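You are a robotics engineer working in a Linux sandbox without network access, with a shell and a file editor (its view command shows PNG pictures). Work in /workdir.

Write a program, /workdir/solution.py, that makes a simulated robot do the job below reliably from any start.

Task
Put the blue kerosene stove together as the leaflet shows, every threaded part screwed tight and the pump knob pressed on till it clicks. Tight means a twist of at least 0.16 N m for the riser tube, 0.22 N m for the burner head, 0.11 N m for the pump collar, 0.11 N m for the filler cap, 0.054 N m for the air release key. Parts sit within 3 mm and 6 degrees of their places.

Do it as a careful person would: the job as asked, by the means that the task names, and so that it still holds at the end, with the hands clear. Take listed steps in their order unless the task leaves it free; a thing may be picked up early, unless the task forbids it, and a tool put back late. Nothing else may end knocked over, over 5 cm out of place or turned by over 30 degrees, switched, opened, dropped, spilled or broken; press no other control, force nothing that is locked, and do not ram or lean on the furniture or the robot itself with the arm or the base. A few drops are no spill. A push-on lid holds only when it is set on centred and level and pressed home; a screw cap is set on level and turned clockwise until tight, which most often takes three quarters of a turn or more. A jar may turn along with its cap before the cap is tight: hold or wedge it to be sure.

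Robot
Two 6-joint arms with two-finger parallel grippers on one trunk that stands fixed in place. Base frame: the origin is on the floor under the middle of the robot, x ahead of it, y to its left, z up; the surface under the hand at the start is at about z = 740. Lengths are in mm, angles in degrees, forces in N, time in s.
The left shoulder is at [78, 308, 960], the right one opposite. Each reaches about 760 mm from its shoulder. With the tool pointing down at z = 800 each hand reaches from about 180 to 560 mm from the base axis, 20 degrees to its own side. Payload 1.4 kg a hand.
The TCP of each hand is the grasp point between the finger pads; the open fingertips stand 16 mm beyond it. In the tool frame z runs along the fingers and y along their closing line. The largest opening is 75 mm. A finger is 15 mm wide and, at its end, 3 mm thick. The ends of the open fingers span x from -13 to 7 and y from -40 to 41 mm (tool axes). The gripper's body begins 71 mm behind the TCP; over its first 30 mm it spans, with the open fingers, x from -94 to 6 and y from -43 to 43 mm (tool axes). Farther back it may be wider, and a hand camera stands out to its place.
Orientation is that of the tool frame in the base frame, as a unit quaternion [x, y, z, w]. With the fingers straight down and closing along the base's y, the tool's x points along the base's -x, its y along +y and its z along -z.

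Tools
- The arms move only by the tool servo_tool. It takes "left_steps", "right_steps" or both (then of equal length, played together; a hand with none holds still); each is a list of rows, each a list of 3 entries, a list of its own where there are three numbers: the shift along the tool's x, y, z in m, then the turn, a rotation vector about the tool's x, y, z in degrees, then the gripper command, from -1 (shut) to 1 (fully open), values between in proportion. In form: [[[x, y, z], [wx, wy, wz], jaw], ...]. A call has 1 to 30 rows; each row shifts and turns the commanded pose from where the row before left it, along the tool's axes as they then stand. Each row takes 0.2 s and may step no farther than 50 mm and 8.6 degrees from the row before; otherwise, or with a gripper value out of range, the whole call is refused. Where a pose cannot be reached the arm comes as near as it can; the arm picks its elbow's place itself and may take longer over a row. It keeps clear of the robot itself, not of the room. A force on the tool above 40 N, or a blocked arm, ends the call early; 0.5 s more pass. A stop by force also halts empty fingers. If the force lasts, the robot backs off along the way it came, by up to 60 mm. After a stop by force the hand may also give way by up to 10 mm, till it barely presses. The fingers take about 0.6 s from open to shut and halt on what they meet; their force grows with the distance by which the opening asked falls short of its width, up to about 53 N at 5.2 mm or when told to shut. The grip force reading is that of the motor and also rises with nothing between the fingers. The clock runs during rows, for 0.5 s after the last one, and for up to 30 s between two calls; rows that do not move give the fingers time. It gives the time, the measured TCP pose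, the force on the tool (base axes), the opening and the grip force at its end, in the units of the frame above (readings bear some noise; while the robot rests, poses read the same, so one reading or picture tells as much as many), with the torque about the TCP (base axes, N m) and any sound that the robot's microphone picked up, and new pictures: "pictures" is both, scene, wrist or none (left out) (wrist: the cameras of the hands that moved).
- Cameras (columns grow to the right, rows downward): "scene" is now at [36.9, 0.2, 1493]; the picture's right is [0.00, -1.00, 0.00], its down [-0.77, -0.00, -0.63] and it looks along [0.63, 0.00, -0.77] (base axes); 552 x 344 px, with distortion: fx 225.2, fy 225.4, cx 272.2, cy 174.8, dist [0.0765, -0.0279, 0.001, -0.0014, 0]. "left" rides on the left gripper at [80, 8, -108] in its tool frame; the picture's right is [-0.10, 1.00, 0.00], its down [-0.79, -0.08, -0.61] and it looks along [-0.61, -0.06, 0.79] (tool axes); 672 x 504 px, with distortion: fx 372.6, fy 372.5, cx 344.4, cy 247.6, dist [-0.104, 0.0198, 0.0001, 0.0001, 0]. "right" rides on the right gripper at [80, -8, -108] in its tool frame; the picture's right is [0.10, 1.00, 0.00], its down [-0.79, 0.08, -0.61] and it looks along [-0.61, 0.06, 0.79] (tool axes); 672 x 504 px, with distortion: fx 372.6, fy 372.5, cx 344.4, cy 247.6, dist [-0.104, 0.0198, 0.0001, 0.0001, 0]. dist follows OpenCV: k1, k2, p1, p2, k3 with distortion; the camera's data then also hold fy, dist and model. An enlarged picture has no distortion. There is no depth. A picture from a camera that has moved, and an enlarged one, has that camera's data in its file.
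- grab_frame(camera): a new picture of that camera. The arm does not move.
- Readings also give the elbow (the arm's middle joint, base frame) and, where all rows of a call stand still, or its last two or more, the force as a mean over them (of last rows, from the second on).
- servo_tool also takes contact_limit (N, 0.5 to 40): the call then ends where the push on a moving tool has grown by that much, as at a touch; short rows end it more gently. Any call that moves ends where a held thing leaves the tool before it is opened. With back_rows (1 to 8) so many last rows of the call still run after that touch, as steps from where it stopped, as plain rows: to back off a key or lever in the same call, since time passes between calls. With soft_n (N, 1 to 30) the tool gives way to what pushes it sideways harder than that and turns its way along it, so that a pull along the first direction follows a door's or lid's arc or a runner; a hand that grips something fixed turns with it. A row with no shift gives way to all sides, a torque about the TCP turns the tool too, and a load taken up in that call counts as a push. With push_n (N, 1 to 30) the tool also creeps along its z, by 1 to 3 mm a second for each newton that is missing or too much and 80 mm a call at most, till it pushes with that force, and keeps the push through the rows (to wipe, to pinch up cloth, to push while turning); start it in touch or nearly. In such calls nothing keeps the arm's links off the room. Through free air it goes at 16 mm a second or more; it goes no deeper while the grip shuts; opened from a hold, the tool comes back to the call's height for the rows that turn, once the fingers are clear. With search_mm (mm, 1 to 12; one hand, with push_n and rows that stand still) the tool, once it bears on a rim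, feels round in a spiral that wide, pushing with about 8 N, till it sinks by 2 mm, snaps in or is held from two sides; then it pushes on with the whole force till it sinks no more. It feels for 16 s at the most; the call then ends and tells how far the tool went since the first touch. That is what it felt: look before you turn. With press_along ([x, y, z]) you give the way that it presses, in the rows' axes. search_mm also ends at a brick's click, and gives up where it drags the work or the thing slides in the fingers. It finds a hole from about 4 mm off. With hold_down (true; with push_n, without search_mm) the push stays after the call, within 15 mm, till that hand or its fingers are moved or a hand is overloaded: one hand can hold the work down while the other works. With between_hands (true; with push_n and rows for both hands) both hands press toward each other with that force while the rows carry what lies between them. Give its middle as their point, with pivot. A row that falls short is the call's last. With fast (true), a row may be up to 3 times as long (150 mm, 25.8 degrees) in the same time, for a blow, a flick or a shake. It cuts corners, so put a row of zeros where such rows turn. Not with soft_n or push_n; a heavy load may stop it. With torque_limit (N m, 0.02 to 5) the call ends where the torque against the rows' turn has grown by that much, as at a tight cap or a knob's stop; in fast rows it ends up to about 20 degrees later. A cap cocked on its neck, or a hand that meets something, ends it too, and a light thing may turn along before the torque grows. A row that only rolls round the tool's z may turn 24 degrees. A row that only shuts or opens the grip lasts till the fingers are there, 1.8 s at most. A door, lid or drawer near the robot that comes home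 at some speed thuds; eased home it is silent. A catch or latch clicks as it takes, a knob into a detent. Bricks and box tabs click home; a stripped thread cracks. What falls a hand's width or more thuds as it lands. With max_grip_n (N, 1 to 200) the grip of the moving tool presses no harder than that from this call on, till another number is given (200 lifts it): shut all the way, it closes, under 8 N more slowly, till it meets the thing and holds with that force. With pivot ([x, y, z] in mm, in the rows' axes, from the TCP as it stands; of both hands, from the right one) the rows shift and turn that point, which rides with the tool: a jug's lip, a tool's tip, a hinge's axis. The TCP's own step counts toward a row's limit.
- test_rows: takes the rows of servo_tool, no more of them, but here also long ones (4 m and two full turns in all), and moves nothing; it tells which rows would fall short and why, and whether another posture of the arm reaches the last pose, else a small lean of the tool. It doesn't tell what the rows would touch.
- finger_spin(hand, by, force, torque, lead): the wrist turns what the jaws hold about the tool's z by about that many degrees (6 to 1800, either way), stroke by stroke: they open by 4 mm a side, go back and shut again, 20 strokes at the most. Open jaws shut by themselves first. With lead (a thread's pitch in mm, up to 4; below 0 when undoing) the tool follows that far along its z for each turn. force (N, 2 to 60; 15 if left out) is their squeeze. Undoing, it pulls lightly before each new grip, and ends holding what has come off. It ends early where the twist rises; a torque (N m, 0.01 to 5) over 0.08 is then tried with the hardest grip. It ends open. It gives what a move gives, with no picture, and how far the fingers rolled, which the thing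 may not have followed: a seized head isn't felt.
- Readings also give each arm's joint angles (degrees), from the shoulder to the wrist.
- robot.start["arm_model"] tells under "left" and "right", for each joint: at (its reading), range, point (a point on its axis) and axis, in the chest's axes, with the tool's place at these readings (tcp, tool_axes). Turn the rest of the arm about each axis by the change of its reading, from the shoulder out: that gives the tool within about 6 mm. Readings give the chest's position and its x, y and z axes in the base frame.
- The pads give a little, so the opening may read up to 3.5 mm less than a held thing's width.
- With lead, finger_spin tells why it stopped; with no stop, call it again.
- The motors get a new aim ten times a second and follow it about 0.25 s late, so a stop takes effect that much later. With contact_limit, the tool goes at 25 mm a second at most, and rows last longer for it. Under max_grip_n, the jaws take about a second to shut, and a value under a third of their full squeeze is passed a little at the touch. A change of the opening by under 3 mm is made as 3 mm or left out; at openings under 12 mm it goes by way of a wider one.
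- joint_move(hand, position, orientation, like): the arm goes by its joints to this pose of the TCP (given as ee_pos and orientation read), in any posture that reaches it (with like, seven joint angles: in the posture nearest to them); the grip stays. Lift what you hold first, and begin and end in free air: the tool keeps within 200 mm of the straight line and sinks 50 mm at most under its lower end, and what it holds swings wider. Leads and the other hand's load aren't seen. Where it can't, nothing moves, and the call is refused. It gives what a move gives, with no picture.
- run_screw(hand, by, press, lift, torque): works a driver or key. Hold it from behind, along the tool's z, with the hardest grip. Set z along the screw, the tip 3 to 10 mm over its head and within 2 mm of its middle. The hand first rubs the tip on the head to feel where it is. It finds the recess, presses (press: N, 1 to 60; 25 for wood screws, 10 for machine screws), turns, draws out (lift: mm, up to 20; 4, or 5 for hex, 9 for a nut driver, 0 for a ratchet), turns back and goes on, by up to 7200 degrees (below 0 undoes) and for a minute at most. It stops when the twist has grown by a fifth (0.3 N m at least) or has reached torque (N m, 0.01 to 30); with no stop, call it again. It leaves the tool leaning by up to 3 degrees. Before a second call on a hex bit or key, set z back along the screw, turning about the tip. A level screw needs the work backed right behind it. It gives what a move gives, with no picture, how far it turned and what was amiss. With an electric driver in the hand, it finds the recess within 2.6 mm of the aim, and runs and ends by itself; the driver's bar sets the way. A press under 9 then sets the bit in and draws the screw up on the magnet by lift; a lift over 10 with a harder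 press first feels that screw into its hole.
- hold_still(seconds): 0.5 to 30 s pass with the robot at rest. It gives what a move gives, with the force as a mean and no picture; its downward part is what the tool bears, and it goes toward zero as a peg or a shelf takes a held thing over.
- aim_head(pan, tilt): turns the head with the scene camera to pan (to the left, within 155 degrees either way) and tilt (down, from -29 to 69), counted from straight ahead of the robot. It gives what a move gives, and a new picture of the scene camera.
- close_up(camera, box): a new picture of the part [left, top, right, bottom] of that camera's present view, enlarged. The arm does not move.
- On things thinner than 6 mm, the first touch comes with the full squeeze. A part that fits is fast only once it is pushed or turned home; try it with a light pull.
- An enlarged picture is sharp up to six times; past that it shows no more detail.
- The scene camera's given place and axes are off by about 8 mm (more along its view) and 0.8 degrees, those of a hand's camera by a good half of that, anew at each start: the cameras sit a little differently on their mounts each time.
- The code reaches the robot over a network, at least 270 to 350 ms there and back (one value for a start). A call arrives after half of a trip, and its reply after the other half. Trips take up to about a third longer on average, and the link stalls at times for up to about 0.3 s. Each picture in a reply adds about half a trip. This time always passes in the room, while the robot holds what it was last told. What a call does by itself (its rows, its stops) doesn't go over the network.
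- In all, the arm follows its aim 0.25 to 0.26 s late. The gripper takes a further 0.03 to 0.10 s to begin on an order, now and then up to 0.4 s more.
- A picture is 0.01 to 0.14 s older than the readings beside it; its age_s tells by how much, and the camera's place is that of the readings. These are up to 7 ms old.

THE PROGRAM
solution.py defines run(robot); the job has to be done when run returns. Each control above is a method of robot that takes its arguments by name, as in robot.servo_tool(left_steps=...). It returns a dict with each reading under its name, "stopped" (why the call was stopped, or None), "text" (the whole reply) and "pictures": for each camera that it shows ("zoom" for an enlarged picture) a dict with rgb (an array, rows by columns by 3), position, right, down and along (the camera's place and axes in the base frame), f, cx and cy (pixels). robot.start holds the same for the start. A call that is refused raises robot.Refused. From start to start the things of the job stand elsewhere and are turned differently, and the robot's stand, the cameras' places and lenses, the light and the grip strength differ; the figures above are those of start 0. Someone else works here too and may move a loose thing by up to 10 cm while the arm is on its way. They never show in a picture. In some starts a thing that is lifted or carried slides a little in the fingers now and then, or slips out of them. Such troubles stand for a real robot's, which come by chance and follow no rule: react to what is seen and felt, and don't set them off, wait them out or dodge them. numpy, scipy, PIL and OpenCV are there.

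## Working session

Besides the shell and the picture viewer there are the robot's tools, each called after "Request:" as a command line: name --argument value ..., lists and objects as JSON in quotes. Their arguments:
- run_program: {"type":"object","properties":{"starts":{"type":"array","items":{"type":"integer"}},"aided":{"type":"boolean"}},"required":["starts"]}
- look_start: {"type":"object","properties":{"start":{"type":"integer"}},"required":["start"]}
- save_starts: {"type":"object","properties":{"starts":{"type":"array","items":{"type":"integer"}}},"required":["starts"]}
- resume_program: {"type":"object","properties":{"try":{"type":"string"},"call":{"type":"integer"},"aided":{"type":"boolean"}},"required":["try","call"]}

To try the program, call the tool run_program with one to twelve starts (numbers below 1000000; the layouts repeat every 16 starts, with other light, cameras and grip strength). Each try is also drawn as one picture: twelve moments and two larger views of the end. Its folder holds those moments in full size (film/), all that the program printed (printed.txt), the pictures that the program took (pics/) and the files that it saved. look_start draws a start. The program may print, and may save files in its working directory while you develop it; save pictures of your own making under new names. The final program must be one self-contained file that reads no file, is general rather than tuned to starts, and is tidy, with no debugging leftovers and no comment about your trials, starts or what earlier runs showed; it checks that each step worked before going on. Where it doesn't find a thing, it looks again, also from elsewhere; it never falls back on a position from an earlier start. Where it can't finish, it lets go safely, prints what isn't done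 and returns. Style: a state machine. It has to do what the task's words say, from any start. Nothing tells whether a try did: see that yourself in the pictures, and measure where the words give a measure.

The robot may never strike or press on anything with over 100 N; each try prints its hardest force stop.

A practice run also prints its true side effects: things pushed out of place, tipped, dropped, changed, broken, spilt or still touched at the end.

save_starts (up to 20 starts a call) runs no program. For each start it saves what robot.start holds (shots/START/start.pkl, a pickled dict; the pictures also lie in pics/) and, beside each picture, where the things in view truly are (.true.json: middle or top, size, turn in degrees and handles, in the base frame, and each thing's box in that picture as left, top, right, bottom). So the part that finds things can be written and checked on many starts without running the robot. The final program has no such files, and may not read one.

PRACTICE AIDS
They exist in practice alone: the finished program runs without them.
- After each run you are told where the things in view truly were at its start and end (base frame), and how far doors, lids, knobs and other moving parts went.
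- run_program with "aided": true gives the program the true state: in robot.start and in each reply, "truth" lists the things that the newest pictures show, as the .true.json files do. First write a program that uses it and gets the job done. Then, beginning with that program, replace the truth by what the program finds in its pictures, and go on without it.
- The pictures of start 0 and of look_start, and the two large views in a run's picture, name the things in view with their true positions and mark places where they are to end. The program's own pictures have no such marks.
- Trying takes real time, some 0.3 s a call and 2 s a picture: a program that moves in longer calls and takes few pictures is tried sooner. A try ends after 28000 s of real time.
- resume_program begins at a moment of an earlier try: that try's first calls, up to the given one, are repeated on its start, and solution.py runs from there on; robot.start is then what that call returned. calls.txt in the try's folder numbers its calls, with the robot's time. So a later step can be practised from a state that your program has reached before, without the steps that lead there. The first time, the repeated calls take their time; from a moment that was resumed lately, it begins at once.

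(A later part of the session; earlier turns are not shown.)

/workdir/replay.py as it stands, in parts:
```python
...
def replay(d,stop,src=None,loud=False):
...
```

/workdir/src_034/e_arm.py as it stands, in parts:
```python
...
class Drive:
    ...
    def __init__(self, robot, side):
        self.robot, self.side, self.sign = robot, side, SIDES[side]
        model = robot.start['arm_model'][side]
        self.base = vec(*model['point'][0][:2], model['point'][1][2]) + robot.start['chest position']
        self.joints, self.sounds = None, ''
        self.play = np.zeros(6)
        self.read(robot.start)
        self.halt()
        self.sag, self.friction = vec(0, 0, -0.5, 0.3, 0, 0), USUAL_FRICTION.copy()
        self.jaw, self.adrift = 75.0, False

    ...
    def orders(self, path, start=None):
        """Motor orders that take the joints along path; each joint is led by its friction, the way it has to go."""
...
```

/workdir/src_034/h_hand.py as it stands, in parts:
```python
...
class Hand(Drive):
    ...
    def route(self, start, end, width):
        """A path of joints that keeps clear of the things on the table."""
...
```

```bash
cd /workdir && sed -n 455,560p runs/034_start550/dev.txt | cut -c1-210
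```

```text
967s c470 p63 ===== leg 145MB
969s c471 p63 REPLY servo_tool {'right hand out of reach, approached as far as the arm can': 'row 1 (row 1: joint 4 at its end (1 is at the shoulder); short by 45.0 mm and 9.0 degrees)'}
974s c474 p64 sight rack 9.0 [-6.6 3.6 .84 -.46 .81 -1.7] .94 288
974s c474 p64 before left leg 0 56.7 [-6.6 3.5 .00 .00 .00 -1.8]
982s c479 p64 place_at ([-.03 -3.2 -.77] [1.5 -1.8 2.1] [-2.7 .55 -1.8] [.70 .24 .50])
983s c480 p64 shut 36.4 [.85 .17 .42] (T [-220.6 36.1] 10.0 164.0 -75.0 1)
985s c481 p64 STATE insert
985s c481 p64 tip 10 0 [-.97 .23 .00] [-60.8 20.5 90.9 60.5 10.1 -5.0] (0 0)
985s c481 p64 tight route -5
987s c482 p64 REPLY servo_tool {'left hand out of reach, approached as far as the arm can': 'row 6 (row 6: the arm would meet the other arm; short by 33.0 mm and 3.0 degrees)'}
987s c483 p64 anchor refused it found no way there; nothing moved
987s c485 p66 in hand [-3.6 -1.1 .39 .38 -.91 .34] .97 .70 370
987s c485 p66 sight tank 5 [-.99 1.1 -1.4 .17 -.44 -.97] .73 626
987s c485 p66 measured [125.4 201.8 195.6] 18.4 36.4 (T [-176.0 53.6] 205.0 362.0 -69.0 18)
987s c485 p66 try 0
990s c486 p66 REPLY servo_tool {'left hand out of reach, approached as far as the arm can': 'row 1 (row 1: the arm would meet the other arm; short by 9.0 mm and 2.0 degrees)'}
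990s c487 p66 anchor refused it found no way there; nothing moved
991s c488 p66 REPLY servo_tool {'left hand out of reach, approached as far as the arm can': 'row 1 (row 1: the arm would meet the other arm; short by 18.0 mm and 6.0 degrees)'}
991s c489 p66 anchor refused it found no way there; nothing moved
991s c489 p66   wrist [-4.5 -46.6] 162.7
992s c490 p66 REPLY servo_tool {'left hand out of reach, approached as far as the arm can': 'row 1 (row 1: the arm would meet the other arm; short by 21.0 mm and 7.0 degrees)'}
992s c491 p66 anchor refused it found no way there; nothing moved
992s c491 p66   wrist [-4.5 -46.6] 162.8
994s c492 p66 REPLY servo_tool {'left hand out of reach, approached as far as the arm can': 'row 1 (row 1: the arm would meet the other arm; short by 22.0 mm and 7.0 degrees)'}
994s c493 p66 anchor refused it found no way there; nothing moved
994s c493 p66   wrist [-4.5 -46.6] 163.0
995s c494 p66 REPLY servo_tool {'left hand out of reach, approached as far as the arm can': 'row 1 (row 1: the arm would meet the other arm; short by 21.0 mm and 7.0 degrees)'}
995s c495 p66 anchor refused it found no way there; nothing moved
995s c495 p66   wrist [-4.5 -46.6] 163.1
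996s c496 p66 REPLY servo_tool {'left hand out of reach, approached as far as the arm can': 'row 1 (row 1: the arm would meet the other arm; short by 7.0 mm and 1.0 degrees)'}
996s c497 p66 anchor refused it found no way there; nothing moved
998s c499 p66 anchor refused it found no way there; nothing moved
998s c499 p66   land .06 -44.4
999s c501 p66 anchor refused it found no way there; nothing moved
999s c501 p66   land -.02 -44.5
1001s c503 p66 anchor refused it found no way there; nothing moved
1001s c503 p66   land .01 -44.4
1002s c505 p66 anchor refused it found no way there; nothing moved
1002s c505 p66   land -.02 -44.5
1002s c505 p66  landed [125.6 201.1 197.5] 18.6 36.4 (T [-176.0 53.6] 206.0 363.0 -69.0 18)
1002s c505 p66 try 1
1004s c506 p66 REPLY servo_tool {'left hand out of reach, approached as far as the arm can': 'row 1 (row 1: the arm would meet the other arm; short by 14.0 mm and 4.0 degrees)'}
1004s c507 p66 anchor refused it found no way there; nothing moved
1005s c508 p66 REPLY servo_tool {'left hand out of reach, approached as far as the arm can': 'row 1 (row 1: the arm would meet the other arm; short by 21.0 mm and 7.0 degrees)'}
1005s c509 p66 anchor refused it found no way there; nothing moved
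1005s c509 p66   wrist [-3.8 -46.9] 158.0
1006s c510 p66 REPLY servo_tool {'left hand out of reach, approached as far as the arm can': 'row 1 (row 1: the arm would meet the other arm; short by 22.0 mm and 7.0 degrees)'}
1006s c511 p66 anchor refused it found no way there; nothing moved
1006s c511 p66   wrist [-3.8 -46.9] 158.1
1008s c512 p66 REPLY servo_tool {'left hand out of reach, approached as far as the arm can': 'row 1 (row 1: the arm would meet the other arm; short by 23.0 mm and 7.0 degrees)'}
1008s c513 p66 anchor refused it found no way there; nothing moved
1008s c513 p66   wrist [-3.8 -46.9] 158.1
1009s c514 p66 REPLY servo_tool {'left hand out of reach, approached as far as the arm can': 'row 1 (row 1: the arm would meet the other arm; short by 23.0 mm and 7.0 degrees)'}
1009s c515 p66 anchor refused it found no way there; nothing moved
1009s c515 p66   wrist [-3.8 -46.9] 158.3
1010s c516 p66 REPLY servo_tool {'left hand out of reach, approached as far as the arm can': 'row 1 (row 1: the arm would meet the other arm; short by 6.0 mm and 1.0 degrees)'}
1010s c517 p66 anchor refused it found no way there; nothing moved
1012s c519 p66 anchor refused it found no way there; nothing moved
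1012s c519 p66   land -.02 -43.8
1013s c521 p66 anchor refused it found no way there; nothing moved
1013s c521 p66   land .01 -43.8
1015s c523 p66 anchor refused it found no way there; nothing moved
1015s c523 p66   land -.02 -43.8
1016s c525 p66 anchor refused it found no way there; nothing moved
1016s c525 p66   land .26 -43.8
1016s c525 p66  landed [126.2 200.8 192.5] 18.7 36.4 (T [-174.9 54.5] 207.0 364.0 -69.0 18)
1016s c525 p66 try 2
1018s c526 p66 REPLY servo_tool {'left hand out of reach, approached as far as the arm can': 'row 1 (row 1: the arm would meet the other arm; short by 23.0 mm and 6.0 degrees)'}
1018s c527 p66 anchor refused it found no way there; nothing moved
1019s c528 p66 REPLY servo_tool {'left hand out of reach, approached as far as the arm can': 'row 1 (row 1: the arm would meet the other arm; short by 23.0 mm and 7.0 degrees)'}
1019s c529 p66 anchor refused it found no way there; nothing moved
1019s c529 p66   wrist [-3.1 -46.3] 152.7
1020s c530 p66 REPLY servo_tool {'left hand out of reach, approached as far as the arm can': 'row 1 (row 1: the arm would meet the other arm; short by 24.0 mm and 8.0 degrees)'}
1020s c531 p66 anchor refused it found no way there; nothing moved
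1020s c531 p66   wrist [-3.0 -46.3] 152.9
1022s c532 p66 REPLY servo_tool {'left hand out of reach, approached as far as the arm can': 'row 1 (row 1: the arm would meet the other arm; short by 23.0 mm and 8.0 degrees)'}
1022s c533 p66 anchor refused it found no way there; nothing moved
1022s c533 p66   wrist [-3.0 -46.3] 152.9
1023s c534 p66 REPLY servo_tool {'left hand out of reach, approached as far as the arm can': 'row 1 (row 1: the arm would meet the other arm; short by 24.0 mm and 8.0 degrees)'}
1023s c535 p66 anchor refused it found no way there; nothing moved
1023s c535 p66   wrist [-3.0 -46.3] 153.0
1024s c536 p66 REPLY servo_tool {'left hand out of reach, approached as far as the arm can': 'row 1 (row 1: the arm would meet the other arm; short by 7.0 mm and 1.0 degrees)'}
1024s c537 p66 anchor refused it found no way there; nothing moved
1026s c539 p66 anchor refused it found no way there; nothing moved
1026s c539 p66   land -.01 -42.6
1027s c541 p66 anchor refused it found no way there; nothing moved
1027s c541 p66   land .03 -42.5
1029s c543 p66 anchor refused it found no way there; nothing moved
1029s c543 p66   land .00 -42.5
1030s c545 p66 anchor refused it found no way there; nothing moved
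1030s c545 p66   land -.02 -42.5
1030s c545 p66  landed [126.8 200.7 187.1] 18.8 36.4 (T [-174.9 54.5] 207.0 364.0 -69.0 18)
1032s c546 p66 REPLY servo_tool {'left hand out of reach, approached as far as the arm can': 'row 1 (row 1: the arm would meet the other arm; short by 16.0 mm and 4.0 degrees)'}
1032s c547 p66 anchor refused it found no way there; nothing moved
1033s c548 p66 REPLY servo_tool {'left hand out of reach, approached as far as the arm can': 'row 1 (row 1: the arm would meet the other arm; short by 18.0 mm and 5.0 degrees)'}
1033s c549 p66 anchor refused it found no way there; nothing moved
1033s c551 p68 in hand [-3.6 -1.2 .32 .42 -.88 .28] .96 .70 368
1033s c551 p68 sight tank 5 [1.1 -.83 .80 -.03 -.34 -.39] .73 616
1033s c551 p68 measured [126.2 202.1 197.9] 18.7 36.4 (T [-174.9 54.5] 208.0 364.0 -69.0 18)
1033s c551 p68 try 3
1036s c552 p68 REPLY servo_tool {'left hand out of reach, approached as far as the arm can': 'row 1 (row 1: the arm would meet the other arm; short by 17.0 mm and 5.0 degrees)'}
1036s c553 p68 anchor refused it found no way there; nothing moved
1037s c554 p68 REPLY servo_tool {'left hand out of reach, approached as far as the arm can': 'row 1 (row 1: the arm would meet the other arm; short by 24.0 mm and 8.0 degrees)'}
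1037s c555 p68 anchor refused it found no way there; nothing moved
1037s c555 p68   wrist [-4.2 -46.9] 164.2
1038s c556 p68 REPLY servo_tool {'left hand out of reach, approached as far as the arm can': 'row 1 (row 1: the arm would meet the other arm; short by 26.0 mm and 8.0 degrees)'}
```

```bash
cd /workdir && sed -n 985,1030p runs/034_start550/dev.txt | cut -c1-210; sed -n 895,910p runs/034_start550/calls.txt | cut -c1-260; cat calls.py
```

```text
1263s c878 p76 REPLY servo_tool {'left hand out of reach, approached as far as the arm can': 'row 1 (row 1: the arm would meet the other arm; short by 27.0 mm and 8.0 degrees)'}
1263s c879 p76 anchor refused it found no way there; nothing moved
1263s c879 p76   wrist [-4.1 -47.6] 156.9
1264s c880 p76 REPLY servo_tool {'left hand out of reach, approached as far as the arm can': 'row 1 (row 1: the arm would meet the other arm; short by 25.0 mm and 8.0 degrees)'}
1264s c881 p76 anchor refused it found no way there; nothing moved
1264s c881 p76   wrist [-4.1 -47.6] 156.8
1265s c882 p76 REPLY servo_tool {'left hand out of reach, approached as far as the arm can': 'row 1 (row 1: the arm would meet the other arm; short by 25.0 mm and 8.0 degrees)'}
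1265s c883 p76 anchor refused it found no way there; nothing moved
1265s c883 p76   wrist [-4.1 -47.6] 156.8
1267s c884 p76 REPLY servo_tool {'left hand out of reach, approached as far as the arm can': 'row 1 (row 1: the arm would meet the other arm; short by 28.0 mm and 8.0 degrees)'}
1267s c885 p76 anchor refused it found no way there; nothing moved
1267s c885 p76   wrist [-4.2 -47.6] 156.9
1268s c886 p76 REPLY servo_tool {'left hand out of reach, approached as far as the arm can': 'row 1 (row 1: the arm would meet the other arm; short by 6.0 mm and 1.0 degrees)'}
1268s c887 p76 anchor refused it found no way there; nothing moved
1270s c889 p76 anchor refused it found no way there; nothing moved
1270s c889 p76   land .00 -43.6
1272s c891 p76 REPLY joint_move {'the right forearm leant on something, up to 7 N': ''}
1272s c891 p76   land -.23 -43.7
1273s c892 p76 REPLY servo_tool {'the right forearm leant on something, up to 6 N': ''}
1273s c892 p76   land -.05 -43.7
1275s c893 p76 REPLY servo_tool {'the right forearm leant on something, up to 6 N': ''}
1275s c893 p76   land .16 -43.7
1275s c893 p76  landed [189.5 33.8 258.8] 45.9 36.5 (T [-94.4 96.7] 236.0 394.0 -72.0 14)
1275s c893 p76 try 5
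1278s c894 p76 REPLY servo_tool {'left hand out of reach, approached as far as the arm can': 'row 12 (row 12: the arm would meet the other arm; short by 5.0 mm and 1.0 degrees)', 'the right forearm leant on som
1279s c895 p76 REPLY joint_move {'the right forearm leant on something, up to 29 N': ''}
1280s c896 p76 REPLY servo_tool {'stopped': 'stopped in row 4 (right hand): the arm was blocked (forearm on the other arm); the commanded pose is now the measured one', 'the right forearm leant on something, up
1280s c897 p76 anchor refused it found no way there; nothing moved
1280s c897 p76   wrist [93.3 12.7] 370.8
1283s c898 p76 REPLY servo_tool {'left hand out of reach, approached as far as the arm can': 'row 9 (row 9: the arm would meet the other arm; short by 9.0 mm and 4.0 degrees)', 'the right forearm leant on somet
1284s c899 p76   wrist [2502.7 34.1] 504.2
1288s c900 p76 REPLY servo_tool {'left hand out of reach, approached as far as the arm can': 'row 15 (row 15: the arm would meet the other arm; short by 4.0 mm and 2.0 degrees)', 'the right forearm leant on som
1290s c901 p76 REPLY joint_move {'the right forearm leant on something, up to 7 N': ''}
1290s c901 p76   wrist [117.1 35.0] 502.8
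1294s c902 p76 REPLY servo_tool {'left hand out of reach, approached as far as the arm can': 'row 16 (row 16: the arm would meet the other arm; short by 16.0 mm and 7.0 degrees)', 'the right forearm leant on so
1295s c903 p76 REPLY joint_move {'the right forearm leant on something, up to 4 N': ''}
1295s c903 p76   wrist [540.6 36.2] 500.9
1301s c905 p76   land .34 113.1
1301s c905 p76  landed [-587.1 81.6 558.4] 89.3 36.5 (T [-269.1 23.8] 9.0 164.0 -75.0 1)
1301s c905 p76 try 6
1301s c906 p76 SETBACK Refused('row 1 steps farther than a row can; nothing moved')
1301s c906 p76 STATE recover
1301s c906 p76 STATE insert
1301s c906 p76 tip 10 0 [-.97 .23 .00] [-60.9 20.8 90.6 61.3 10.6 -5.4] (0 0)
1301s c906 p76 tight route -80
1301s c907 p76 SETBACK Refused('row 1 steps farther than a row can; nothing moved')
import sys; sys.path[:0]=['/workdir','/workdir/src','/tmp']
from dv2 import *
from devtap import fmt
run,t0,t1=sys.argv[1],float(sys.argv[2]),float(sys.argv[3]); side=sys.argv[4] if len(sys.argv)>4 else 'right'
for n,k,r in loadd(run):
    if 'time_s' in r and t0<=r['time_s']<=t1 and side+'_ee_pos' in r:
        sg=SIDES[side]; a=np.array(r[side+'_joint angles'])[[0,1,3,4,5,6]]-vec(0,0,0,0,90,0); a*=vec(-sg,1,1,1,sg,-sg)
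        rows=k.get(side+'_steps',[])
        print(r['time_s'],n[:6],len(rows),'J',fmt(a.round()).replace('.0',''),'P',fmt(np.array(r[side+'_ee_pos'])),'F',fmt(np.array(r[side+'_wrist_force']).round()).replace('.0',''),'w',r[side+'_grip_width'],(r.get('stopped') or '')[:90],r.get('heard') or '', 'step',round(sum(norm(x[0]) for x in rows)*1000),round(sum(norm(x[1]) for x in rows)))
```

```bash
cd /workdir && sed -n 436,457p runs/034_start550/dev.txt | cut -c1-200; python3 calls.py 034_start550 950 975 right; grep -h "REPLY\|anchor" runs/034_start*/dev.txt runs/029_start*/dev.txt | grep -v "other arm\|anchor refused it found\|leant" | cut -c1-220 | head -40
```

```text
940s c454 p61 measured [13.4 -16.6 34.0] 7.5 40.0 (T [17.7 12.8] 143.0 177.0 17.0 6)
940s c454 p61 try 0
946s c456 p61   wrist [-.38 .93] 12.6
948s c457 p61   wrist [-.12 .62] 12.9
950s c458 p61   wrist [-.04 .17] 12.8
952s c460 p61   land .10 .15
952s c460 p61  landed [2.4 3.0 6.4] 5.8 40.0 (T [-1.6 4.4] 117.0 150.0 16.0 4)
954s c461 p61   shove 1.0 1.2 .09 -.06 (T [-1.6 4.4] 117.0 150.0 16.0 4)
956s c462 p61   shove 2.0 7.6 -1.5 -6.1 (T [1.2 -.66] 112.0 142.0 16.0 3)
958s c463 p61  settled [-2.4 -1.5 -.18] 3.9 40.1 (T [1.2 -.66] 112.0 142.0 16.0 3)
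960s c464 p61  upright [-2.9 .55 -.94] .89 40.1 (T [.27 .37] 112.0 141.0 16.0 1)
960s c464 p61  VERDICT outer burner cap True truly True
961s c465 p61  lower 0 1.5 [-.23 1.4 .19] .53 40.1 (T [-.73 .41] 112.0 141.0 16.0 2)
961s c465 p61 STATE release
967s c468 p61 STATE check
967s c470 p63 sight tank 5 [-.41 .44 1.8 -.42 .22 -.43] .90 772
967s c470 p63 SITS outer burner cap 2 [-.33 -.30 .91 2.1 2.8 -.15] 1.0 180 (T [-.73 .41] 112.0 140.0 16.0 0)
967s c470 p63 STATE tick_off
967s c470 p63 STATE fetch
967s c470 p63 ===== leg 145MB
969s c471 p63 REPLY servo_tool {'right hand out of reach, approached as far as the arm can': 'row 1 (row 1: joint 4 at its end (1 is at the shoulder); short by 45.0 mm and 9.0 degrees)'}
974s c474 p64 sight rack 9.0 [-6.6 3.6 .84 -.46 .81 -1.7] .94 288
951.2 servo_ 4 J [51 46 60 66 2 5] P [335.2 54.1 888.7] F [-5 -6 0] w 40.0   step 28 4
952.5 servo_ 2 J [51 46 60 66 2 5] P [335.6 53.8 888.5] F [-4 -5 2] w 40.0   step 4 0
954.3 servo_ 5 J [51 46 60 67 2 5] P [334.9 52.7 888.4] F [-6 -7 1] w 40.0   step 41 10
956.1 servo_ 5 J [51 47 60 68 3 5] P [330.2 49.4 882.1] F [-4 -5 -1] w 40.1   step 39 9
958.2 servo_ 7 J [51 47 60 68 3 5] P [331.6 50.3 881.5] F [-5 -8 3] w 40.1   step 71 14
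960.1 servo_ 5 J [51 53 51 75 2 5] P [331.5 53.2 880.2] F [2 1 10] w 40.1   step 24 6
961.3 servo_ 2 J [52 54 48 76 1 5] P [331.2 54.9 881.3] F [-6 -9 -1] w 40.1   step 27 2
962.9 servo_ 3 J [52 54 48 77 1 5] P [331.6 54.4 882.0] F [-6 -8 -3] w 55.1   step 11 2
964.9 servo_ 6 J [51 58 40 86 2 5] P [324.7 41.9 891.1] F [-4 -3 0] w 55.1   step 51 9
966.7 servo_ 2 J [51 58 40 86 1 5] P [325.0 42.7 891.4] F [4 5 1] w 75.1   step 0 0
969.2 servo_ 23 J [51 58 40 86 1 5] P [325.0 42.6 891.4] F [3 4 2] w 75.1   step 727 109
970.2 joint_ 0 J [51 58 40 86 2 5] P [324.0 43.1 891.5] F [2 4 1] w 75.1   step 0 0
973.7 servo_ 0 J [51 58 40 86 2 5] P [323.9 43.1 891.5] F [3 2 1] w 75.1   step 0 0
66s c33 p17 REPLY servo_tool {'stopped': 'stopped in row 8 (right hand): the held thing left the tool; the commanded pose is now the measured one', 'stopped in row 8 (right hand)': 'the held thing left the tool; the comm
682s c311 p64 REPLY servo_tool {'stopped': 'stopped in row 7 (right hand): the held thing left the tool; the commanded pose is now the measured one', 'stopped in row 7 (right hand)': 'the held thing left the tool; the co
1758s c860 p138 REPLY servo_tool {'heard': 'snap'}
784s c372 p54 REPLY servo_tool {'stopped': 'stopped in row 5 (right hand): the force on the tool passed its limit at 40 N (the readings are from after the stop); the commanded pose is now the measured one', 'stopped in r
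969s c471 p63 REPLY servo_tool {'right hand out of reach, approached as far as the arm can': 'row 1 (row 1: joint 4 at its end (1 is at the shoulder); short by 45.0 mm and 9.0 degrees)'}
1538s c726 p117 REPLY servo_tool {'heard': 'snap'}
1400s c639 p112 REPLY servo_tool {'heard': 'snap'}
1336s c602 p111 REPLY servo_tool {'heard': 'snap'}
1571s c723 p117 REPLY servo_tool {'heard': 'snap'}
1245s c604 p120 REPLY servo_tool {'stopped': 'stopped in row 16 (right hand): the held thing left the tool; the commanded pose is now the measured one', 'stopped in row 16 (right hand)': 'the held thing left the tool; th
1519s c730 p133 REPLY servo_tool {'stopped': 'stopped in row 2 (right hand): the held thing left the tool; the commanded pose is now the measured one', 'stopped in row 2 (right hand)': 'the held thing left the tool; the 
1580s c765 p138 REPLY servo_tool {'heard': 'snap'}
1363s c650 p119 REPLY servo_tool {'heard': 'snap'}
104s c49 p19 REPLY servo_tool {'stopped': 'stopped in row 4 (right hand): the held thing left the tool; the commanded pose is now the measured one', 'stopped in row 4 (right hand)': 'the held thing left the tool; the com
939s c426 p74 REPLY servo_tool {'right hand out of reach, approached as far as the arm can': "row 1 (row 1: the arm can't take that pose from this posture; short by 0.0 mm and 5.0 degrees)"}
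1693s c783 p136 REPLY servo_tool {'heard': 'snap'}
1432s c655 p120 REPLY servo_tool {'heard': 'snap'}
1628s c786 p131 REPLY servo_tool {'heard': 'snap'}
1519s c692 p116 REPLY servo_tool {'heard': 'snap'}
1638s c734 p118 REPLY servo_tool {'heard': 'snap'}
79s c37 p17 REPLY servo_tool {'stopped': 'stopped in row 6 (right hand): the force on the tool passed its limit at 40 N (the readings are from after the stop); the commanded pose is now the measured one', 'stopped in row
1454s c674 p117 REPLY servo_tool {'heard': 'snap'}
1546s c738 p125 REPLY servo_tool {'heard': 'snap'}
252s c114 p29 REPLY servo_tool {'stopped': 'stopped in row 5 (left hand): the held thing left the tool; the commanded pose is now the measured one', 'stopped in row 5 (left hand)': 'the held thing left the tool; the comm
1622s c774 p120 REPLY servo_tool {'stopped': 'stopped in row 2 (right hand): the force on the tool passed its limit at 40 N (the readings are from after the stop); the commanded pose is now the measured one', 'stopped in
1628s c778 p120 REPLY servo_tool {'stopped': 'stopped in row 6 (right hand): the held thing left the tool; the commanded pose is now the measured one', 'stopped in row 6 (right hand)': 'the held thing left the tool; the 
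1734s c837 p130 REPLY servo_tool {'heard': 'snap'}
708s c326 p59 REPLY servo_tool {'right hand out of reach, approached as far as the arm can': "row 1 (row 1: the arm can't take that pose from this posture; short by 0.0 mm and 6.0 degrees)"}
1522s c728 p125 REPLY servo_tool {'heard': 'snap'}
1598s c738 p119 REPLY servo_tool {'heard': 'snap'}
958s c444 p59 REPLY servo_tool {'right hand out of reach, approached as far as the arm can': "row 1 (row 1: the arm can't take that pose from this posture; short by 0.0 mm and 6.0 degrees)"}
1452s c696 p107 REPLY servo_tool {'stopped': 'stopped in row 16 (right hand): the held thing left the tool; the commanded pose is now the measured one', 'stopped in row 16 (right hand)': 'the held thing left the tool; th
1920s c922 p127 REPLY servo_tool {'heard': 'snap'}
948s c443 p80 REPLY servo_tool {'stopped': 'stopped in row 7 (left hand): the held thing left the tool; the commanded pose is now the measured one', 'stopped in row 7 (left hand)': 'the held thing left the tool; the comm
1498s c694 p117 REPLY servo_tool {'heard': 'snap'}
665s c282 p50 REPLY servo_tool {'right hand out of reach, approached as far as the arm can': "row 1 (row 1: the arm can't take that pose from this posture; short by 0.0 mm and 5.0 degrees)"}
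1442s c644 p111 REPLY servo_tool {'heard': 'snap'}
1423s c680 p113 REPLY servo_tool {'heard': 'snap'}
1522s c700 p126 REPLY servo_tool {'heard': 'snap'}
```

```bash
cd /workdir && cat src/j_skills.py
```

```text
from i_plans import *


# ---------------------------------------------------------------------------
# Taking, putting down and hauling
# ---------------------------------------------------------------------------

def sight_rack(bench, view):
    return bench.sight(bench.rack, [view], 6) or bench.find_rack([view]) and bench.sight(bench.rack, [view])


def sight_before_grasp(grasp):
    """Go before the part and look at it; False if it is so unlike what was thought that the grasp must be chosen anew."""
    hand, part, planned = grasp.hand, grasp.thing, grasp.tool
    bench, kind = hand.bench, part.kind
    hand.travel(grasp.before(grasp.back), grasp.jaw)
    view = hand.look()
    if part.carrier is bench.rack:
        found = sight_rack(bench, view)
    else:
        bench.tell_apart(view, part)
        found = part in bench.refresh(view, part)
        if found and part.kind.period and part.kind.upright in (RING, KEY, PLUNGER):
            part.set(aligned(view, part, bench.bodies([part])))
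        found = bench.sight(part, [view], least=0.5 if found else 0.85)
    if not found:
        if part.carrier is None:
            part.lose()
        raise Trouble(f'the {part.kind.name} is not where it was')
    change = twist_between(planned, grasp.tool)
    DEV.say('before', hand.side, part.kind.name, grasp.pitch, hand.joints[5], change)  # dev
    return part.kind is kind and norm(change[:3]) < 20 and norm(change[3:]) < 15 and hand.reaches(grasp.tool, -2)


def has_hold(hand, width):
    return max(width - 4.5, 2) < hand.width < width + 2.5


def check_hold(hand, width):
    if not has_hold(hand, width):
        raise Trouble(f'the fingers stand at {hand.width} mm instead of {width}')


def raise_grip(hand, grasp):
    """Grip a little higher; fingertips that reach down to the ring's plate hold it less firmly than its lug alone."""
    higher = apply(hand.frame, PINCH) + 2.5 * UP
    hand.let_go(grasp.jaw)
    hand.point_wrist(hand.fine_joints(PINCH, higher))
    hand.shut()
    DEV.say('raised', hand.width, apply(hand.frame, PINCH) - higher)  # dev


def take(grasp, error=np.eye(4), lift=True):
    """Close in on a part and grip it; error carries the grasp from where it is believed to where it is tried."""
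    hand, part, goal = grasp.hand, grasp.thing, error @ grasp.tool
    rise = grasp.lifted[:3, 3] - grasp.tool[:3, 3]
    hand.follow(hand.line(goal @ pose((14 - grasp.back) * UP), 8))
    sunk = TABLE - apply(goal, hand.outline(grasp.jaw)[:, :3])[:, 2].min()
    hand.place_at(shifted(goal, (sunk + 4.5) * (sunk > -2) * UP), PINCH, 2.0, 10)
    if sunk > -2:
        hand.press(hand.line(shifted(goal, max(sunk - 0.5, 0) * UP), 2.5), 0)
    hand.shut()
    DEV.say('shut', hand.width, hand.miss(goal, PINCH), DEV.truth(part.kind.name, apply(inverse(hand.bench.tank.frame), part.place)[:2]))  # dev
    for _ in range(2):
        if part.kind is RING and hand.width > grasp.width + 1:
            raise_grip(hand, grasp)
    if not has_hold(hand, grasp.width):
        part.misses.append(goal)
        part.doubt()
        raise Trouble(f'the fingers have missed the {part.kind.name}')
    slip = twist_between(pose(PINCH), inverse(hand.frame) @ goal @ pose(PINCH)) * vec(1, 0, 1, 0, 1, 0)
    part.kind, part.local, part.carrier, part.fallen = part.kind.upright, nudged(grasp.grip, slip, PINCH), hand, False
    if lift:
        hand.go(shifted(hand.frame, rise), step=12)
        check_hold(hand, grasp.width)
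        DEV.hook('taken', grasp)  # dev


def withdraw(hand, distance=50.0):
    """Back away from what stands between the open fingers."""
    ways = (shifted(hand.frame, distance * UP), hand.frame @ pose(-distance * UP))
    hand.go(next((tool for tool in ways if hand.reaches(tool)), ways[-1]), step=14)


def lower_onto(hand, frame):
    """Bring the held part to this pose on the table, and press it down lightly."""
    above, near, below = (shifted(frame, height * UP) @ inverse(hand.held.local) for height in (35, 8, -2))
    hand.travel(above)
    hand.press(hand.line(near, 12) + hand.line(below, 4, start=near), 1.0)
    DEV.say('lowered', hand.held.place - frame[:3, 3])  # dev
    if hand.held.place[2] > frame[2, 3] + 45:
        raise Trouble(f'the {hand.held.kind.name} does not get down to the table')


def put_down(grasp, frame):
    hand, part = grasp.hand, grasp.thing
    lower_onto(hand, frame)
    part.lay(part.frame)
    hand.let_go(grasp.width + 20)
    withdraw(hand, grasp.back - 5)
    DEV.say('put', part.kind.name, round(lean_of(frame)), part.place, DEV.truth(part.kind.name, apply(inverse(hand.bench.tank.frame), part.place)[:2]))  # dev


def set_aside(grasp):
    """Put a held part down wherever there is room; it is to be looked at again."""
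    for spot in free_spots(grasp.hand, grasp.thing)[:60:3]:
        for goal in landings(grasp, spot, grasp.rest)[:1]:
            put_down(grasp, goal)
            grasp.thing.fallen = True
            return
    raise Trouble(f'there is no room for the {grasp.thing.kind.name}')


def stand_up(grasp, frame, grips):
    """Stand a long part on the table, and swing the hand up over it while the fingers hold it only loosely."""
    hand, part = grasp.hand, grasp.thing
    lower_onto(hand, frame)
    hand.shut(max_grip_n=4)
    hand.bear([hand.joints_for(frame @ inverse(grip)) for grip in grips], -1.5 * UP, PINCH)
    hand.shut(max_grip_n=200)
    check_hold(hand, grasp.width)
    part.local = shifted(grips[-1], (inverse(hand.frame) @ frame - grips[-1])[2, 3] * UP)
    grasp.grip, grasp.rest = part.local, np.eye(4)
    DEV.say('stood', twist_between(grips[-1], inverse(hand.frame) @ frame), DEV.truth(part.kind.name, apply(inverse(hand.bench.tank.frame), part.place)[:2]))  # dev
    hand.go(shifted(hand.frame, 25 * UP), step=12)


def rake(hand, stroke):
    hand.travel(stroke[0], 0)
    hand.go(stroke[1], step=6)
    hand.follow(hand.line(stroke[-1], 6, start=stroke[1]))
    hand.go(shifted(hand.frame, 40 * UP), 30)


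def play_together(orders_of, jaw=None):
    counts = np.max([hand.row_counts(orders) for hand, orders in orders_of.items()], 0)
    return play_rows({hand: hand.rows(orders, jaw, counts) for hand, orders in orders_of.items()})


def grip_tank(bench, haul):
    list(haul.grips)[1].park()
    for hand, local in haul.grips.items():
        hand.travel(bench.tank.frame @ local @ pose(-45 * UP), 45)
        tank = hand.locate_tank([hand.look()])
        if norm(bench.tank.place - haul.at(0)[:3, 3]) > 15:
            raise Trouble('the tank is not where it was')
        hand.place_at(tank @ local, PINCH, 2.5, 12)
    play_together({hand: [hand.order] * 2 for hand in haul.grips}, 0)
    DEV.say('tank grips', [hand.width for hand in haul.grips])  # dev
    for hand, width in haul.widths.items():
        check_hold(hand, width)


def drag_tank(bench, haul):
    """Slide the tank along its way with both hands, each pulling as hard as it must to keep up.

    The right hand, high up on the drum, lifts as it pulls, so that the tank does not tip.
    """
    grips = {hand: inverse(haul.at(0)) @ hand.frame for hand in haul.grips}
    forces = {hand: vec(0, 0, 1 if hand.sign > 0 else 5) for hand in grips}

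    def tool(hand, part):
        return shifted(haul.tool(hand, grips[hand], part), 2 * UP)
    done = 0.0
    for step in range(24):
        misses = {hand: hand.miss(tool(hand, done), PINCH) for hand in grips}
        worst = max(norm(miss) for miss in misses.values())
        if min(hand.width for hand in grips) < 8 or done == 1 and (worst < 8 or step > 16):
            break
        ahead = min(1, done + np.clip(60 - 2 * worst, 0, min(48, 12 + 12 * step)) / haul.length)
        orders = {}
        for hand, force in forces.items():
            force += 0.7 * hand.force_for(misses[hand])
            force[:2] *= min(1, (8 if hand.sign > 0 else 12) / (norm(force[:2]) + 1e-9))
            force[2] = np.clip(force[2], -2 if hand.sign > 0 else 0.8 * norm(force[:2]), 14)
            path = [hand.joints_for(tool(hand, part)) for part in np.linspace(done, ahead, 5)[1:]]
            orders[hand] = [joints + hand.sag + hand.load_for(joints, force) for joints in path]
        going = play_together(orders)
        DEV.say('drag', float(ahead), list(forces.values()), list(misses.values()), DEV.truth('tank'))  # dev
        if not going:
            break
        done = ahead
    play_together({hand: np.linspace(hand.order, hand.joints_for(shifted(hand.frame, -2 * UP)) + hand.sag, 5)[1:]
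                   for hand in grips})
    held = [hand.frame @ inverse(haul.tool(hand, grip, done)) @ haul.at(done) for hand, grip in grips.items() if hand.width > 8]
    bench.tank.loosen(10, 4, held[0] if held else None)


def release_tank(left, right):
    play_together({hand: [hand.joints + hand.sag] * 3 for hand in (left, right)}, 50)
    withdraw(left, 60)
    left.park()
    withdraw(right, 60)
```

```bash
cd /workdir && cat > t550.py <<'E'
from replay import *
np.set_printoptions(precision=1,suppress=True,linewidth=200)
job,m=replay('034_start550',470)
h=job.right
am=job.robot.start['arm_model']['right']; print(am['range'])
print('joints',h.joints,'order',h.order,'sag',h.sag,'fric',h.friction)
path=h.route(h.joints,h.parking,75)
for p in path[:6]: print(p)
o=h.orders(path)
for p in o[:6]: print('o',p)
E
OMP_NUM_THREADS=1 python3 t550.py
```

```text
Setback: the outer burner cap does not go in
[[-148.0, 173.0], [-88.0, 118.0], [0.0, 0.0], [2.0, 175.0], [-88.0, 88.0], [2.0, 178.0], [-118.0, 118.0]]
joints [51.2 57.6 40.1 86.3  1.5  4.9] order [-42.2  -5.2 106.9  66.1   0.5  -2.2] sag [ 0.1 -0.3 -0.6 -0.1  0.6  0.2] fric [0.5 1.5 1.6 1.4 0.5 0.6]
[51.2 51.1 43.9 83.8  1.5  4.9]
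[51.2 44.5 47.6 81.3  1.5  4.9]
[51.2 37.9 51.3 78.9  1.5  4.9]
[45.  35.1 54.9 78.1  1.4  4.5]
[38.8 32.4 58.5 77.4  1.3  4. ]
[32.6 29.6 62.1 76.7  1.2  3.6]
o [50.8 49.3 44.9 81.4  1.6  4.5]
o [50.8 42.7 48.6 78.9  1.6  4.5]
o [50.8 36.1 52.4 76.4  1.6  4.5]
o [44.6 33.4 56.  76.4  1.5  3.9]
o [38.4 30.6 59.6 75.7  1.4  3.4]
o [32.2 27.9 63.2 75.   1.3  3. ]
```

```bash
cd /workdir && grep -n "=====\|SETBACK" runs/034_start561/dev.txt | cut -c1-150 | sed -n 10,22p; awk '/===== air release key/{f=1} f{print; n++} n>62{exit}' runs/034_start561/dev.txt | cut -c1-200
```

```text
414:920s c437 p90 ===== filler cap 145MB
456:1030s c482 p95 ===== air release key 137MB
485:1084s c508 p98 SETBACK Trouble('the fingers have lost the air release key')
506:1099s c520 p104 SETBACK Trouble('the air release key is not on the stove')
515:1106s c524 p105 ===== air release key 145MB
516:1106s c524 p105 SETBACK Trouble('the air release key is out of reach')
520:1110s c526 p105 ===== air release key 145MB
521:1110s c526 p105 SETBACK Trouble('the air release key is out of reach')
525:1113s c528 p105 ===== air release key 145MB
526:1113s c528 p105 SETBACK Trouble('the air release key is out of reach')
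530:1116s c530 p105 ===== air release key 145MB
531:1116s c530 p105 SETBACK Trouble('the air release key is out of reach')
535:1119s c532 p105 ===== air release key 145MB
1030s c482 p95 ===== air release key 137MB
1035s c484 p96 adopt ((collar 0 .82 11) (se key 0 .94 8))
1035s c484 p96 align air release key -3.2
1035s c484 p96 sight air release key 6.0 [-.04 .12 .25 -.01 -.05 -.43] 1.0 38
1035s c484 p96 before right air release key 0 -59.6 [-8.4 .67 .00 .00 .00 2.4]
1041s c487 p96 place_at ([-3.8 -1.4 -4.8] [.13 -1.6 1.6])
1043s c488 p96 shut 4.1 [2.6 -1.8 2.0] (T [434.9 162.7] .00 22.0 -37.0 1)
1045s c489 p96 STATE insert
1045s c489 p96 tip 7 0 [-.82 -.57 .00] [35.8 9.4 111.8 46.9 .72 2.2] (-105 75)
1049s c492 p98 in hand [2.4 .30 1.3 .71 -.79 -.04] .98 .59 83
1049s c492 p98 sight tank 5 [.67 .90 1.3 .05 .15 -.09] .89 940
1049s c492 p98 measured [-4.7 -3.0 26.0] 8.7 4.1 (T [168.3 -38.9] 149.0 175.0 -61.0 8)
1049s c492 p98 try 0
1054s c494 p98   wrist [.57 .09] 10.6
1056s c495 p98   wrist [.46 .05] 10.5
1058s c496 p98   wrist [.12 .01] 10.5
1061s c498 p98   land 1.2 .49
1062s c499 p98   land -.01 .48
1062s c499 p98  landed [-4.0 -2.7 3.9] 6.1 4.1 (T [167.3 -38.8] 129.0 153.0 -61.0 6)
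1064s c500 p98   shove 1.0 .28 .36 .12 (T [167.3 -38.8] 129.0 153.0 -61.0 5)
1066s c501 p98   shove 2.0 .43 .43 .15 (T [167.4 -37.8] 129.0 153.0 -61.0 6)
1068s c502 p98   shove 3.1 .72 -.02 .11 (T [167.4 -37.8] 129.0 153.0 -61.0 6)
1070s c503 p98   shove 4.4 1.5 .17 .20 (T [166.4 -37.7] 129.0 153.0 -61.0 6)
1072s c504 p98  settled [-3.4 -2.2 3.4] 6.2 4.1 (T [166.4 -37.7] 129.0 153.0 -61.0 6)
1074s c505 p98  upright [-3.9 -1.2 2.7] .85 4.1 (T [166.5 -36.7] 130.0 152.0 -61.0 1)
1074s c505 p98  VERDICT air release key True truly False
1074s c505 p98 STATE screw
1076s c506 p98  stroke 62 h 2.7 tw 0.10 lag [0. 0. 0.] [.94 .91 5.2] .62 4.3 (T [162.5 -36.3] 130.0 153.0 -122.0 1)
1078s c507 p98  stroke 75 h 2.5 tw 0.07 lag [0. 0. 0.] [1.3 1.6 5.2] .57 4.3 (T [161.5 -36.3] 130.0 153.0 -135.0 2)
1084s c508 p98 SETBACK Trouble('the fingers have lost the air release key')
1084s c508 p98 STATE recover
1090s c512 p98 STATE resume
1090s c512 p98 STATE check
1090s c514 p100 sight tank 5 [.44 -.87 -.40 .09 -.22 -.18] .90 731
1090s c514 p100 SITS air release key 2 [.08 -1.4 4.3 .87 -1.1 7.6] .49 41 (T [106.2 -94.7] .00 24.0 -133.0 90)
1090s c514 p100 SITS air release key 2 [-.73 -.26 2.7 .12 -1.0 28.2] .29 31 (T [106.2 -94.7] .00 24.0 -133.0 90)
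1090s c514 p100 SITS air release key 2 [.11 -1.3 3.2 1.8 .32 -15.1] .20 35 (T [106.2 -94.7] .00 24.0 -133.0 90)
1090s c514 p100 SITS air release key 2 [-1.8 1.4 1.9 -2.6 -1.3 76.1] .43 28 (T [106.2 -94.7] .00 24.0 -133.0 90)
1090s c514 p100 SITS air release key 2 [1.0 -1.6 2.7 .92 2.2 -76.8] .34 29 (T [106.2 -94.7] .00 24.0 -133.0 90)
1090s c514 p100 SITS air release key 2 [-.58 -.39 3.6 -.27 -1.0 88.6] .44 34 (T [106.2 -94.7] .00 24.0 -133.0 90)
1090s c514 p100 SITS air release key 2 [.40 -1.0 9.0 -.73 1.5 5.9] .53 55 (T [106.2 -94.7] .00 24.0 -133.0 90)
1094s c517 p102 sight tank 5 [-.26 1.6 .38 -.09 -.12 .24] .93 692
1099s c520 p104 sight tank 5 [2.1 -.29 -.26 .08 -.00 -.13] .98 658
1099s c520 p104 SITS air release key 6 [-.49 1.5 9.9 -.18 1.2 20.1] .34 114 (T [106.2 -94.7] .00 24.0 -133.0 90)
1099s c520 p104 SITS air release key 6 [-1.4 1.4 3.6 -2.3 -2.0 36.5] .29 85 (T [106.2 -94.7] .00 24.0 -133.0 90)
1099s c520 p104 SITS air release key 6 [-2.1 .32 7.8 -.26 -1.9 -29.9] .21 97 (T [106.2 -94.7] .00 24.0 -133.0 90)
1099s c520 p104 SITS air release key 6 [-1.7 .39 3.9 -.78 -2.3 56.9] .42 90 (T [106.2 -94.7] .00 24.0 -133.0 90)
1099s c520 p104 SITS air release key 6 [-.04 -.00 6.4 1.1 -.23 -70.7] .32 84 (T [106.2 -94.7] .00 24.0 -133.0 90)
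1099s c520 p104 SITS air release key 6 [.17 -.20 6.1 1.4 -.04 95.0] .38 79 (T [106.2 -94.7] .00 24.0 -133.0 90)
1099s c520 p104 SITS air release key 6 [.54 .67 12.6 -.73 3.5 9.8] .44 117 (T [106.2 -94.7] .00 24.0 -133.0 90)
1099s c520 p104 SETBACK Trouble('the air release key is not on the stove')
1099s c520 p104 STATE recover
1103s c522 p104 STATE resume
1103s c522 p104 STATE search
1106s c524 p105 adopt ((se key 63 .68 86))
1106s c524 p105 STATE resume
1106s c524 p105 STATE examine
1106s c524 p105 STATE resume
1106s c524 p105 STATE fetch
1106s c524 p105 ===== air release key 145MB
1106s c524 p105 SETBACK Trouble('the air release key is out of reach')
1106s c524 p105 STATE recover
1110s c526 p105 STATE resume
```

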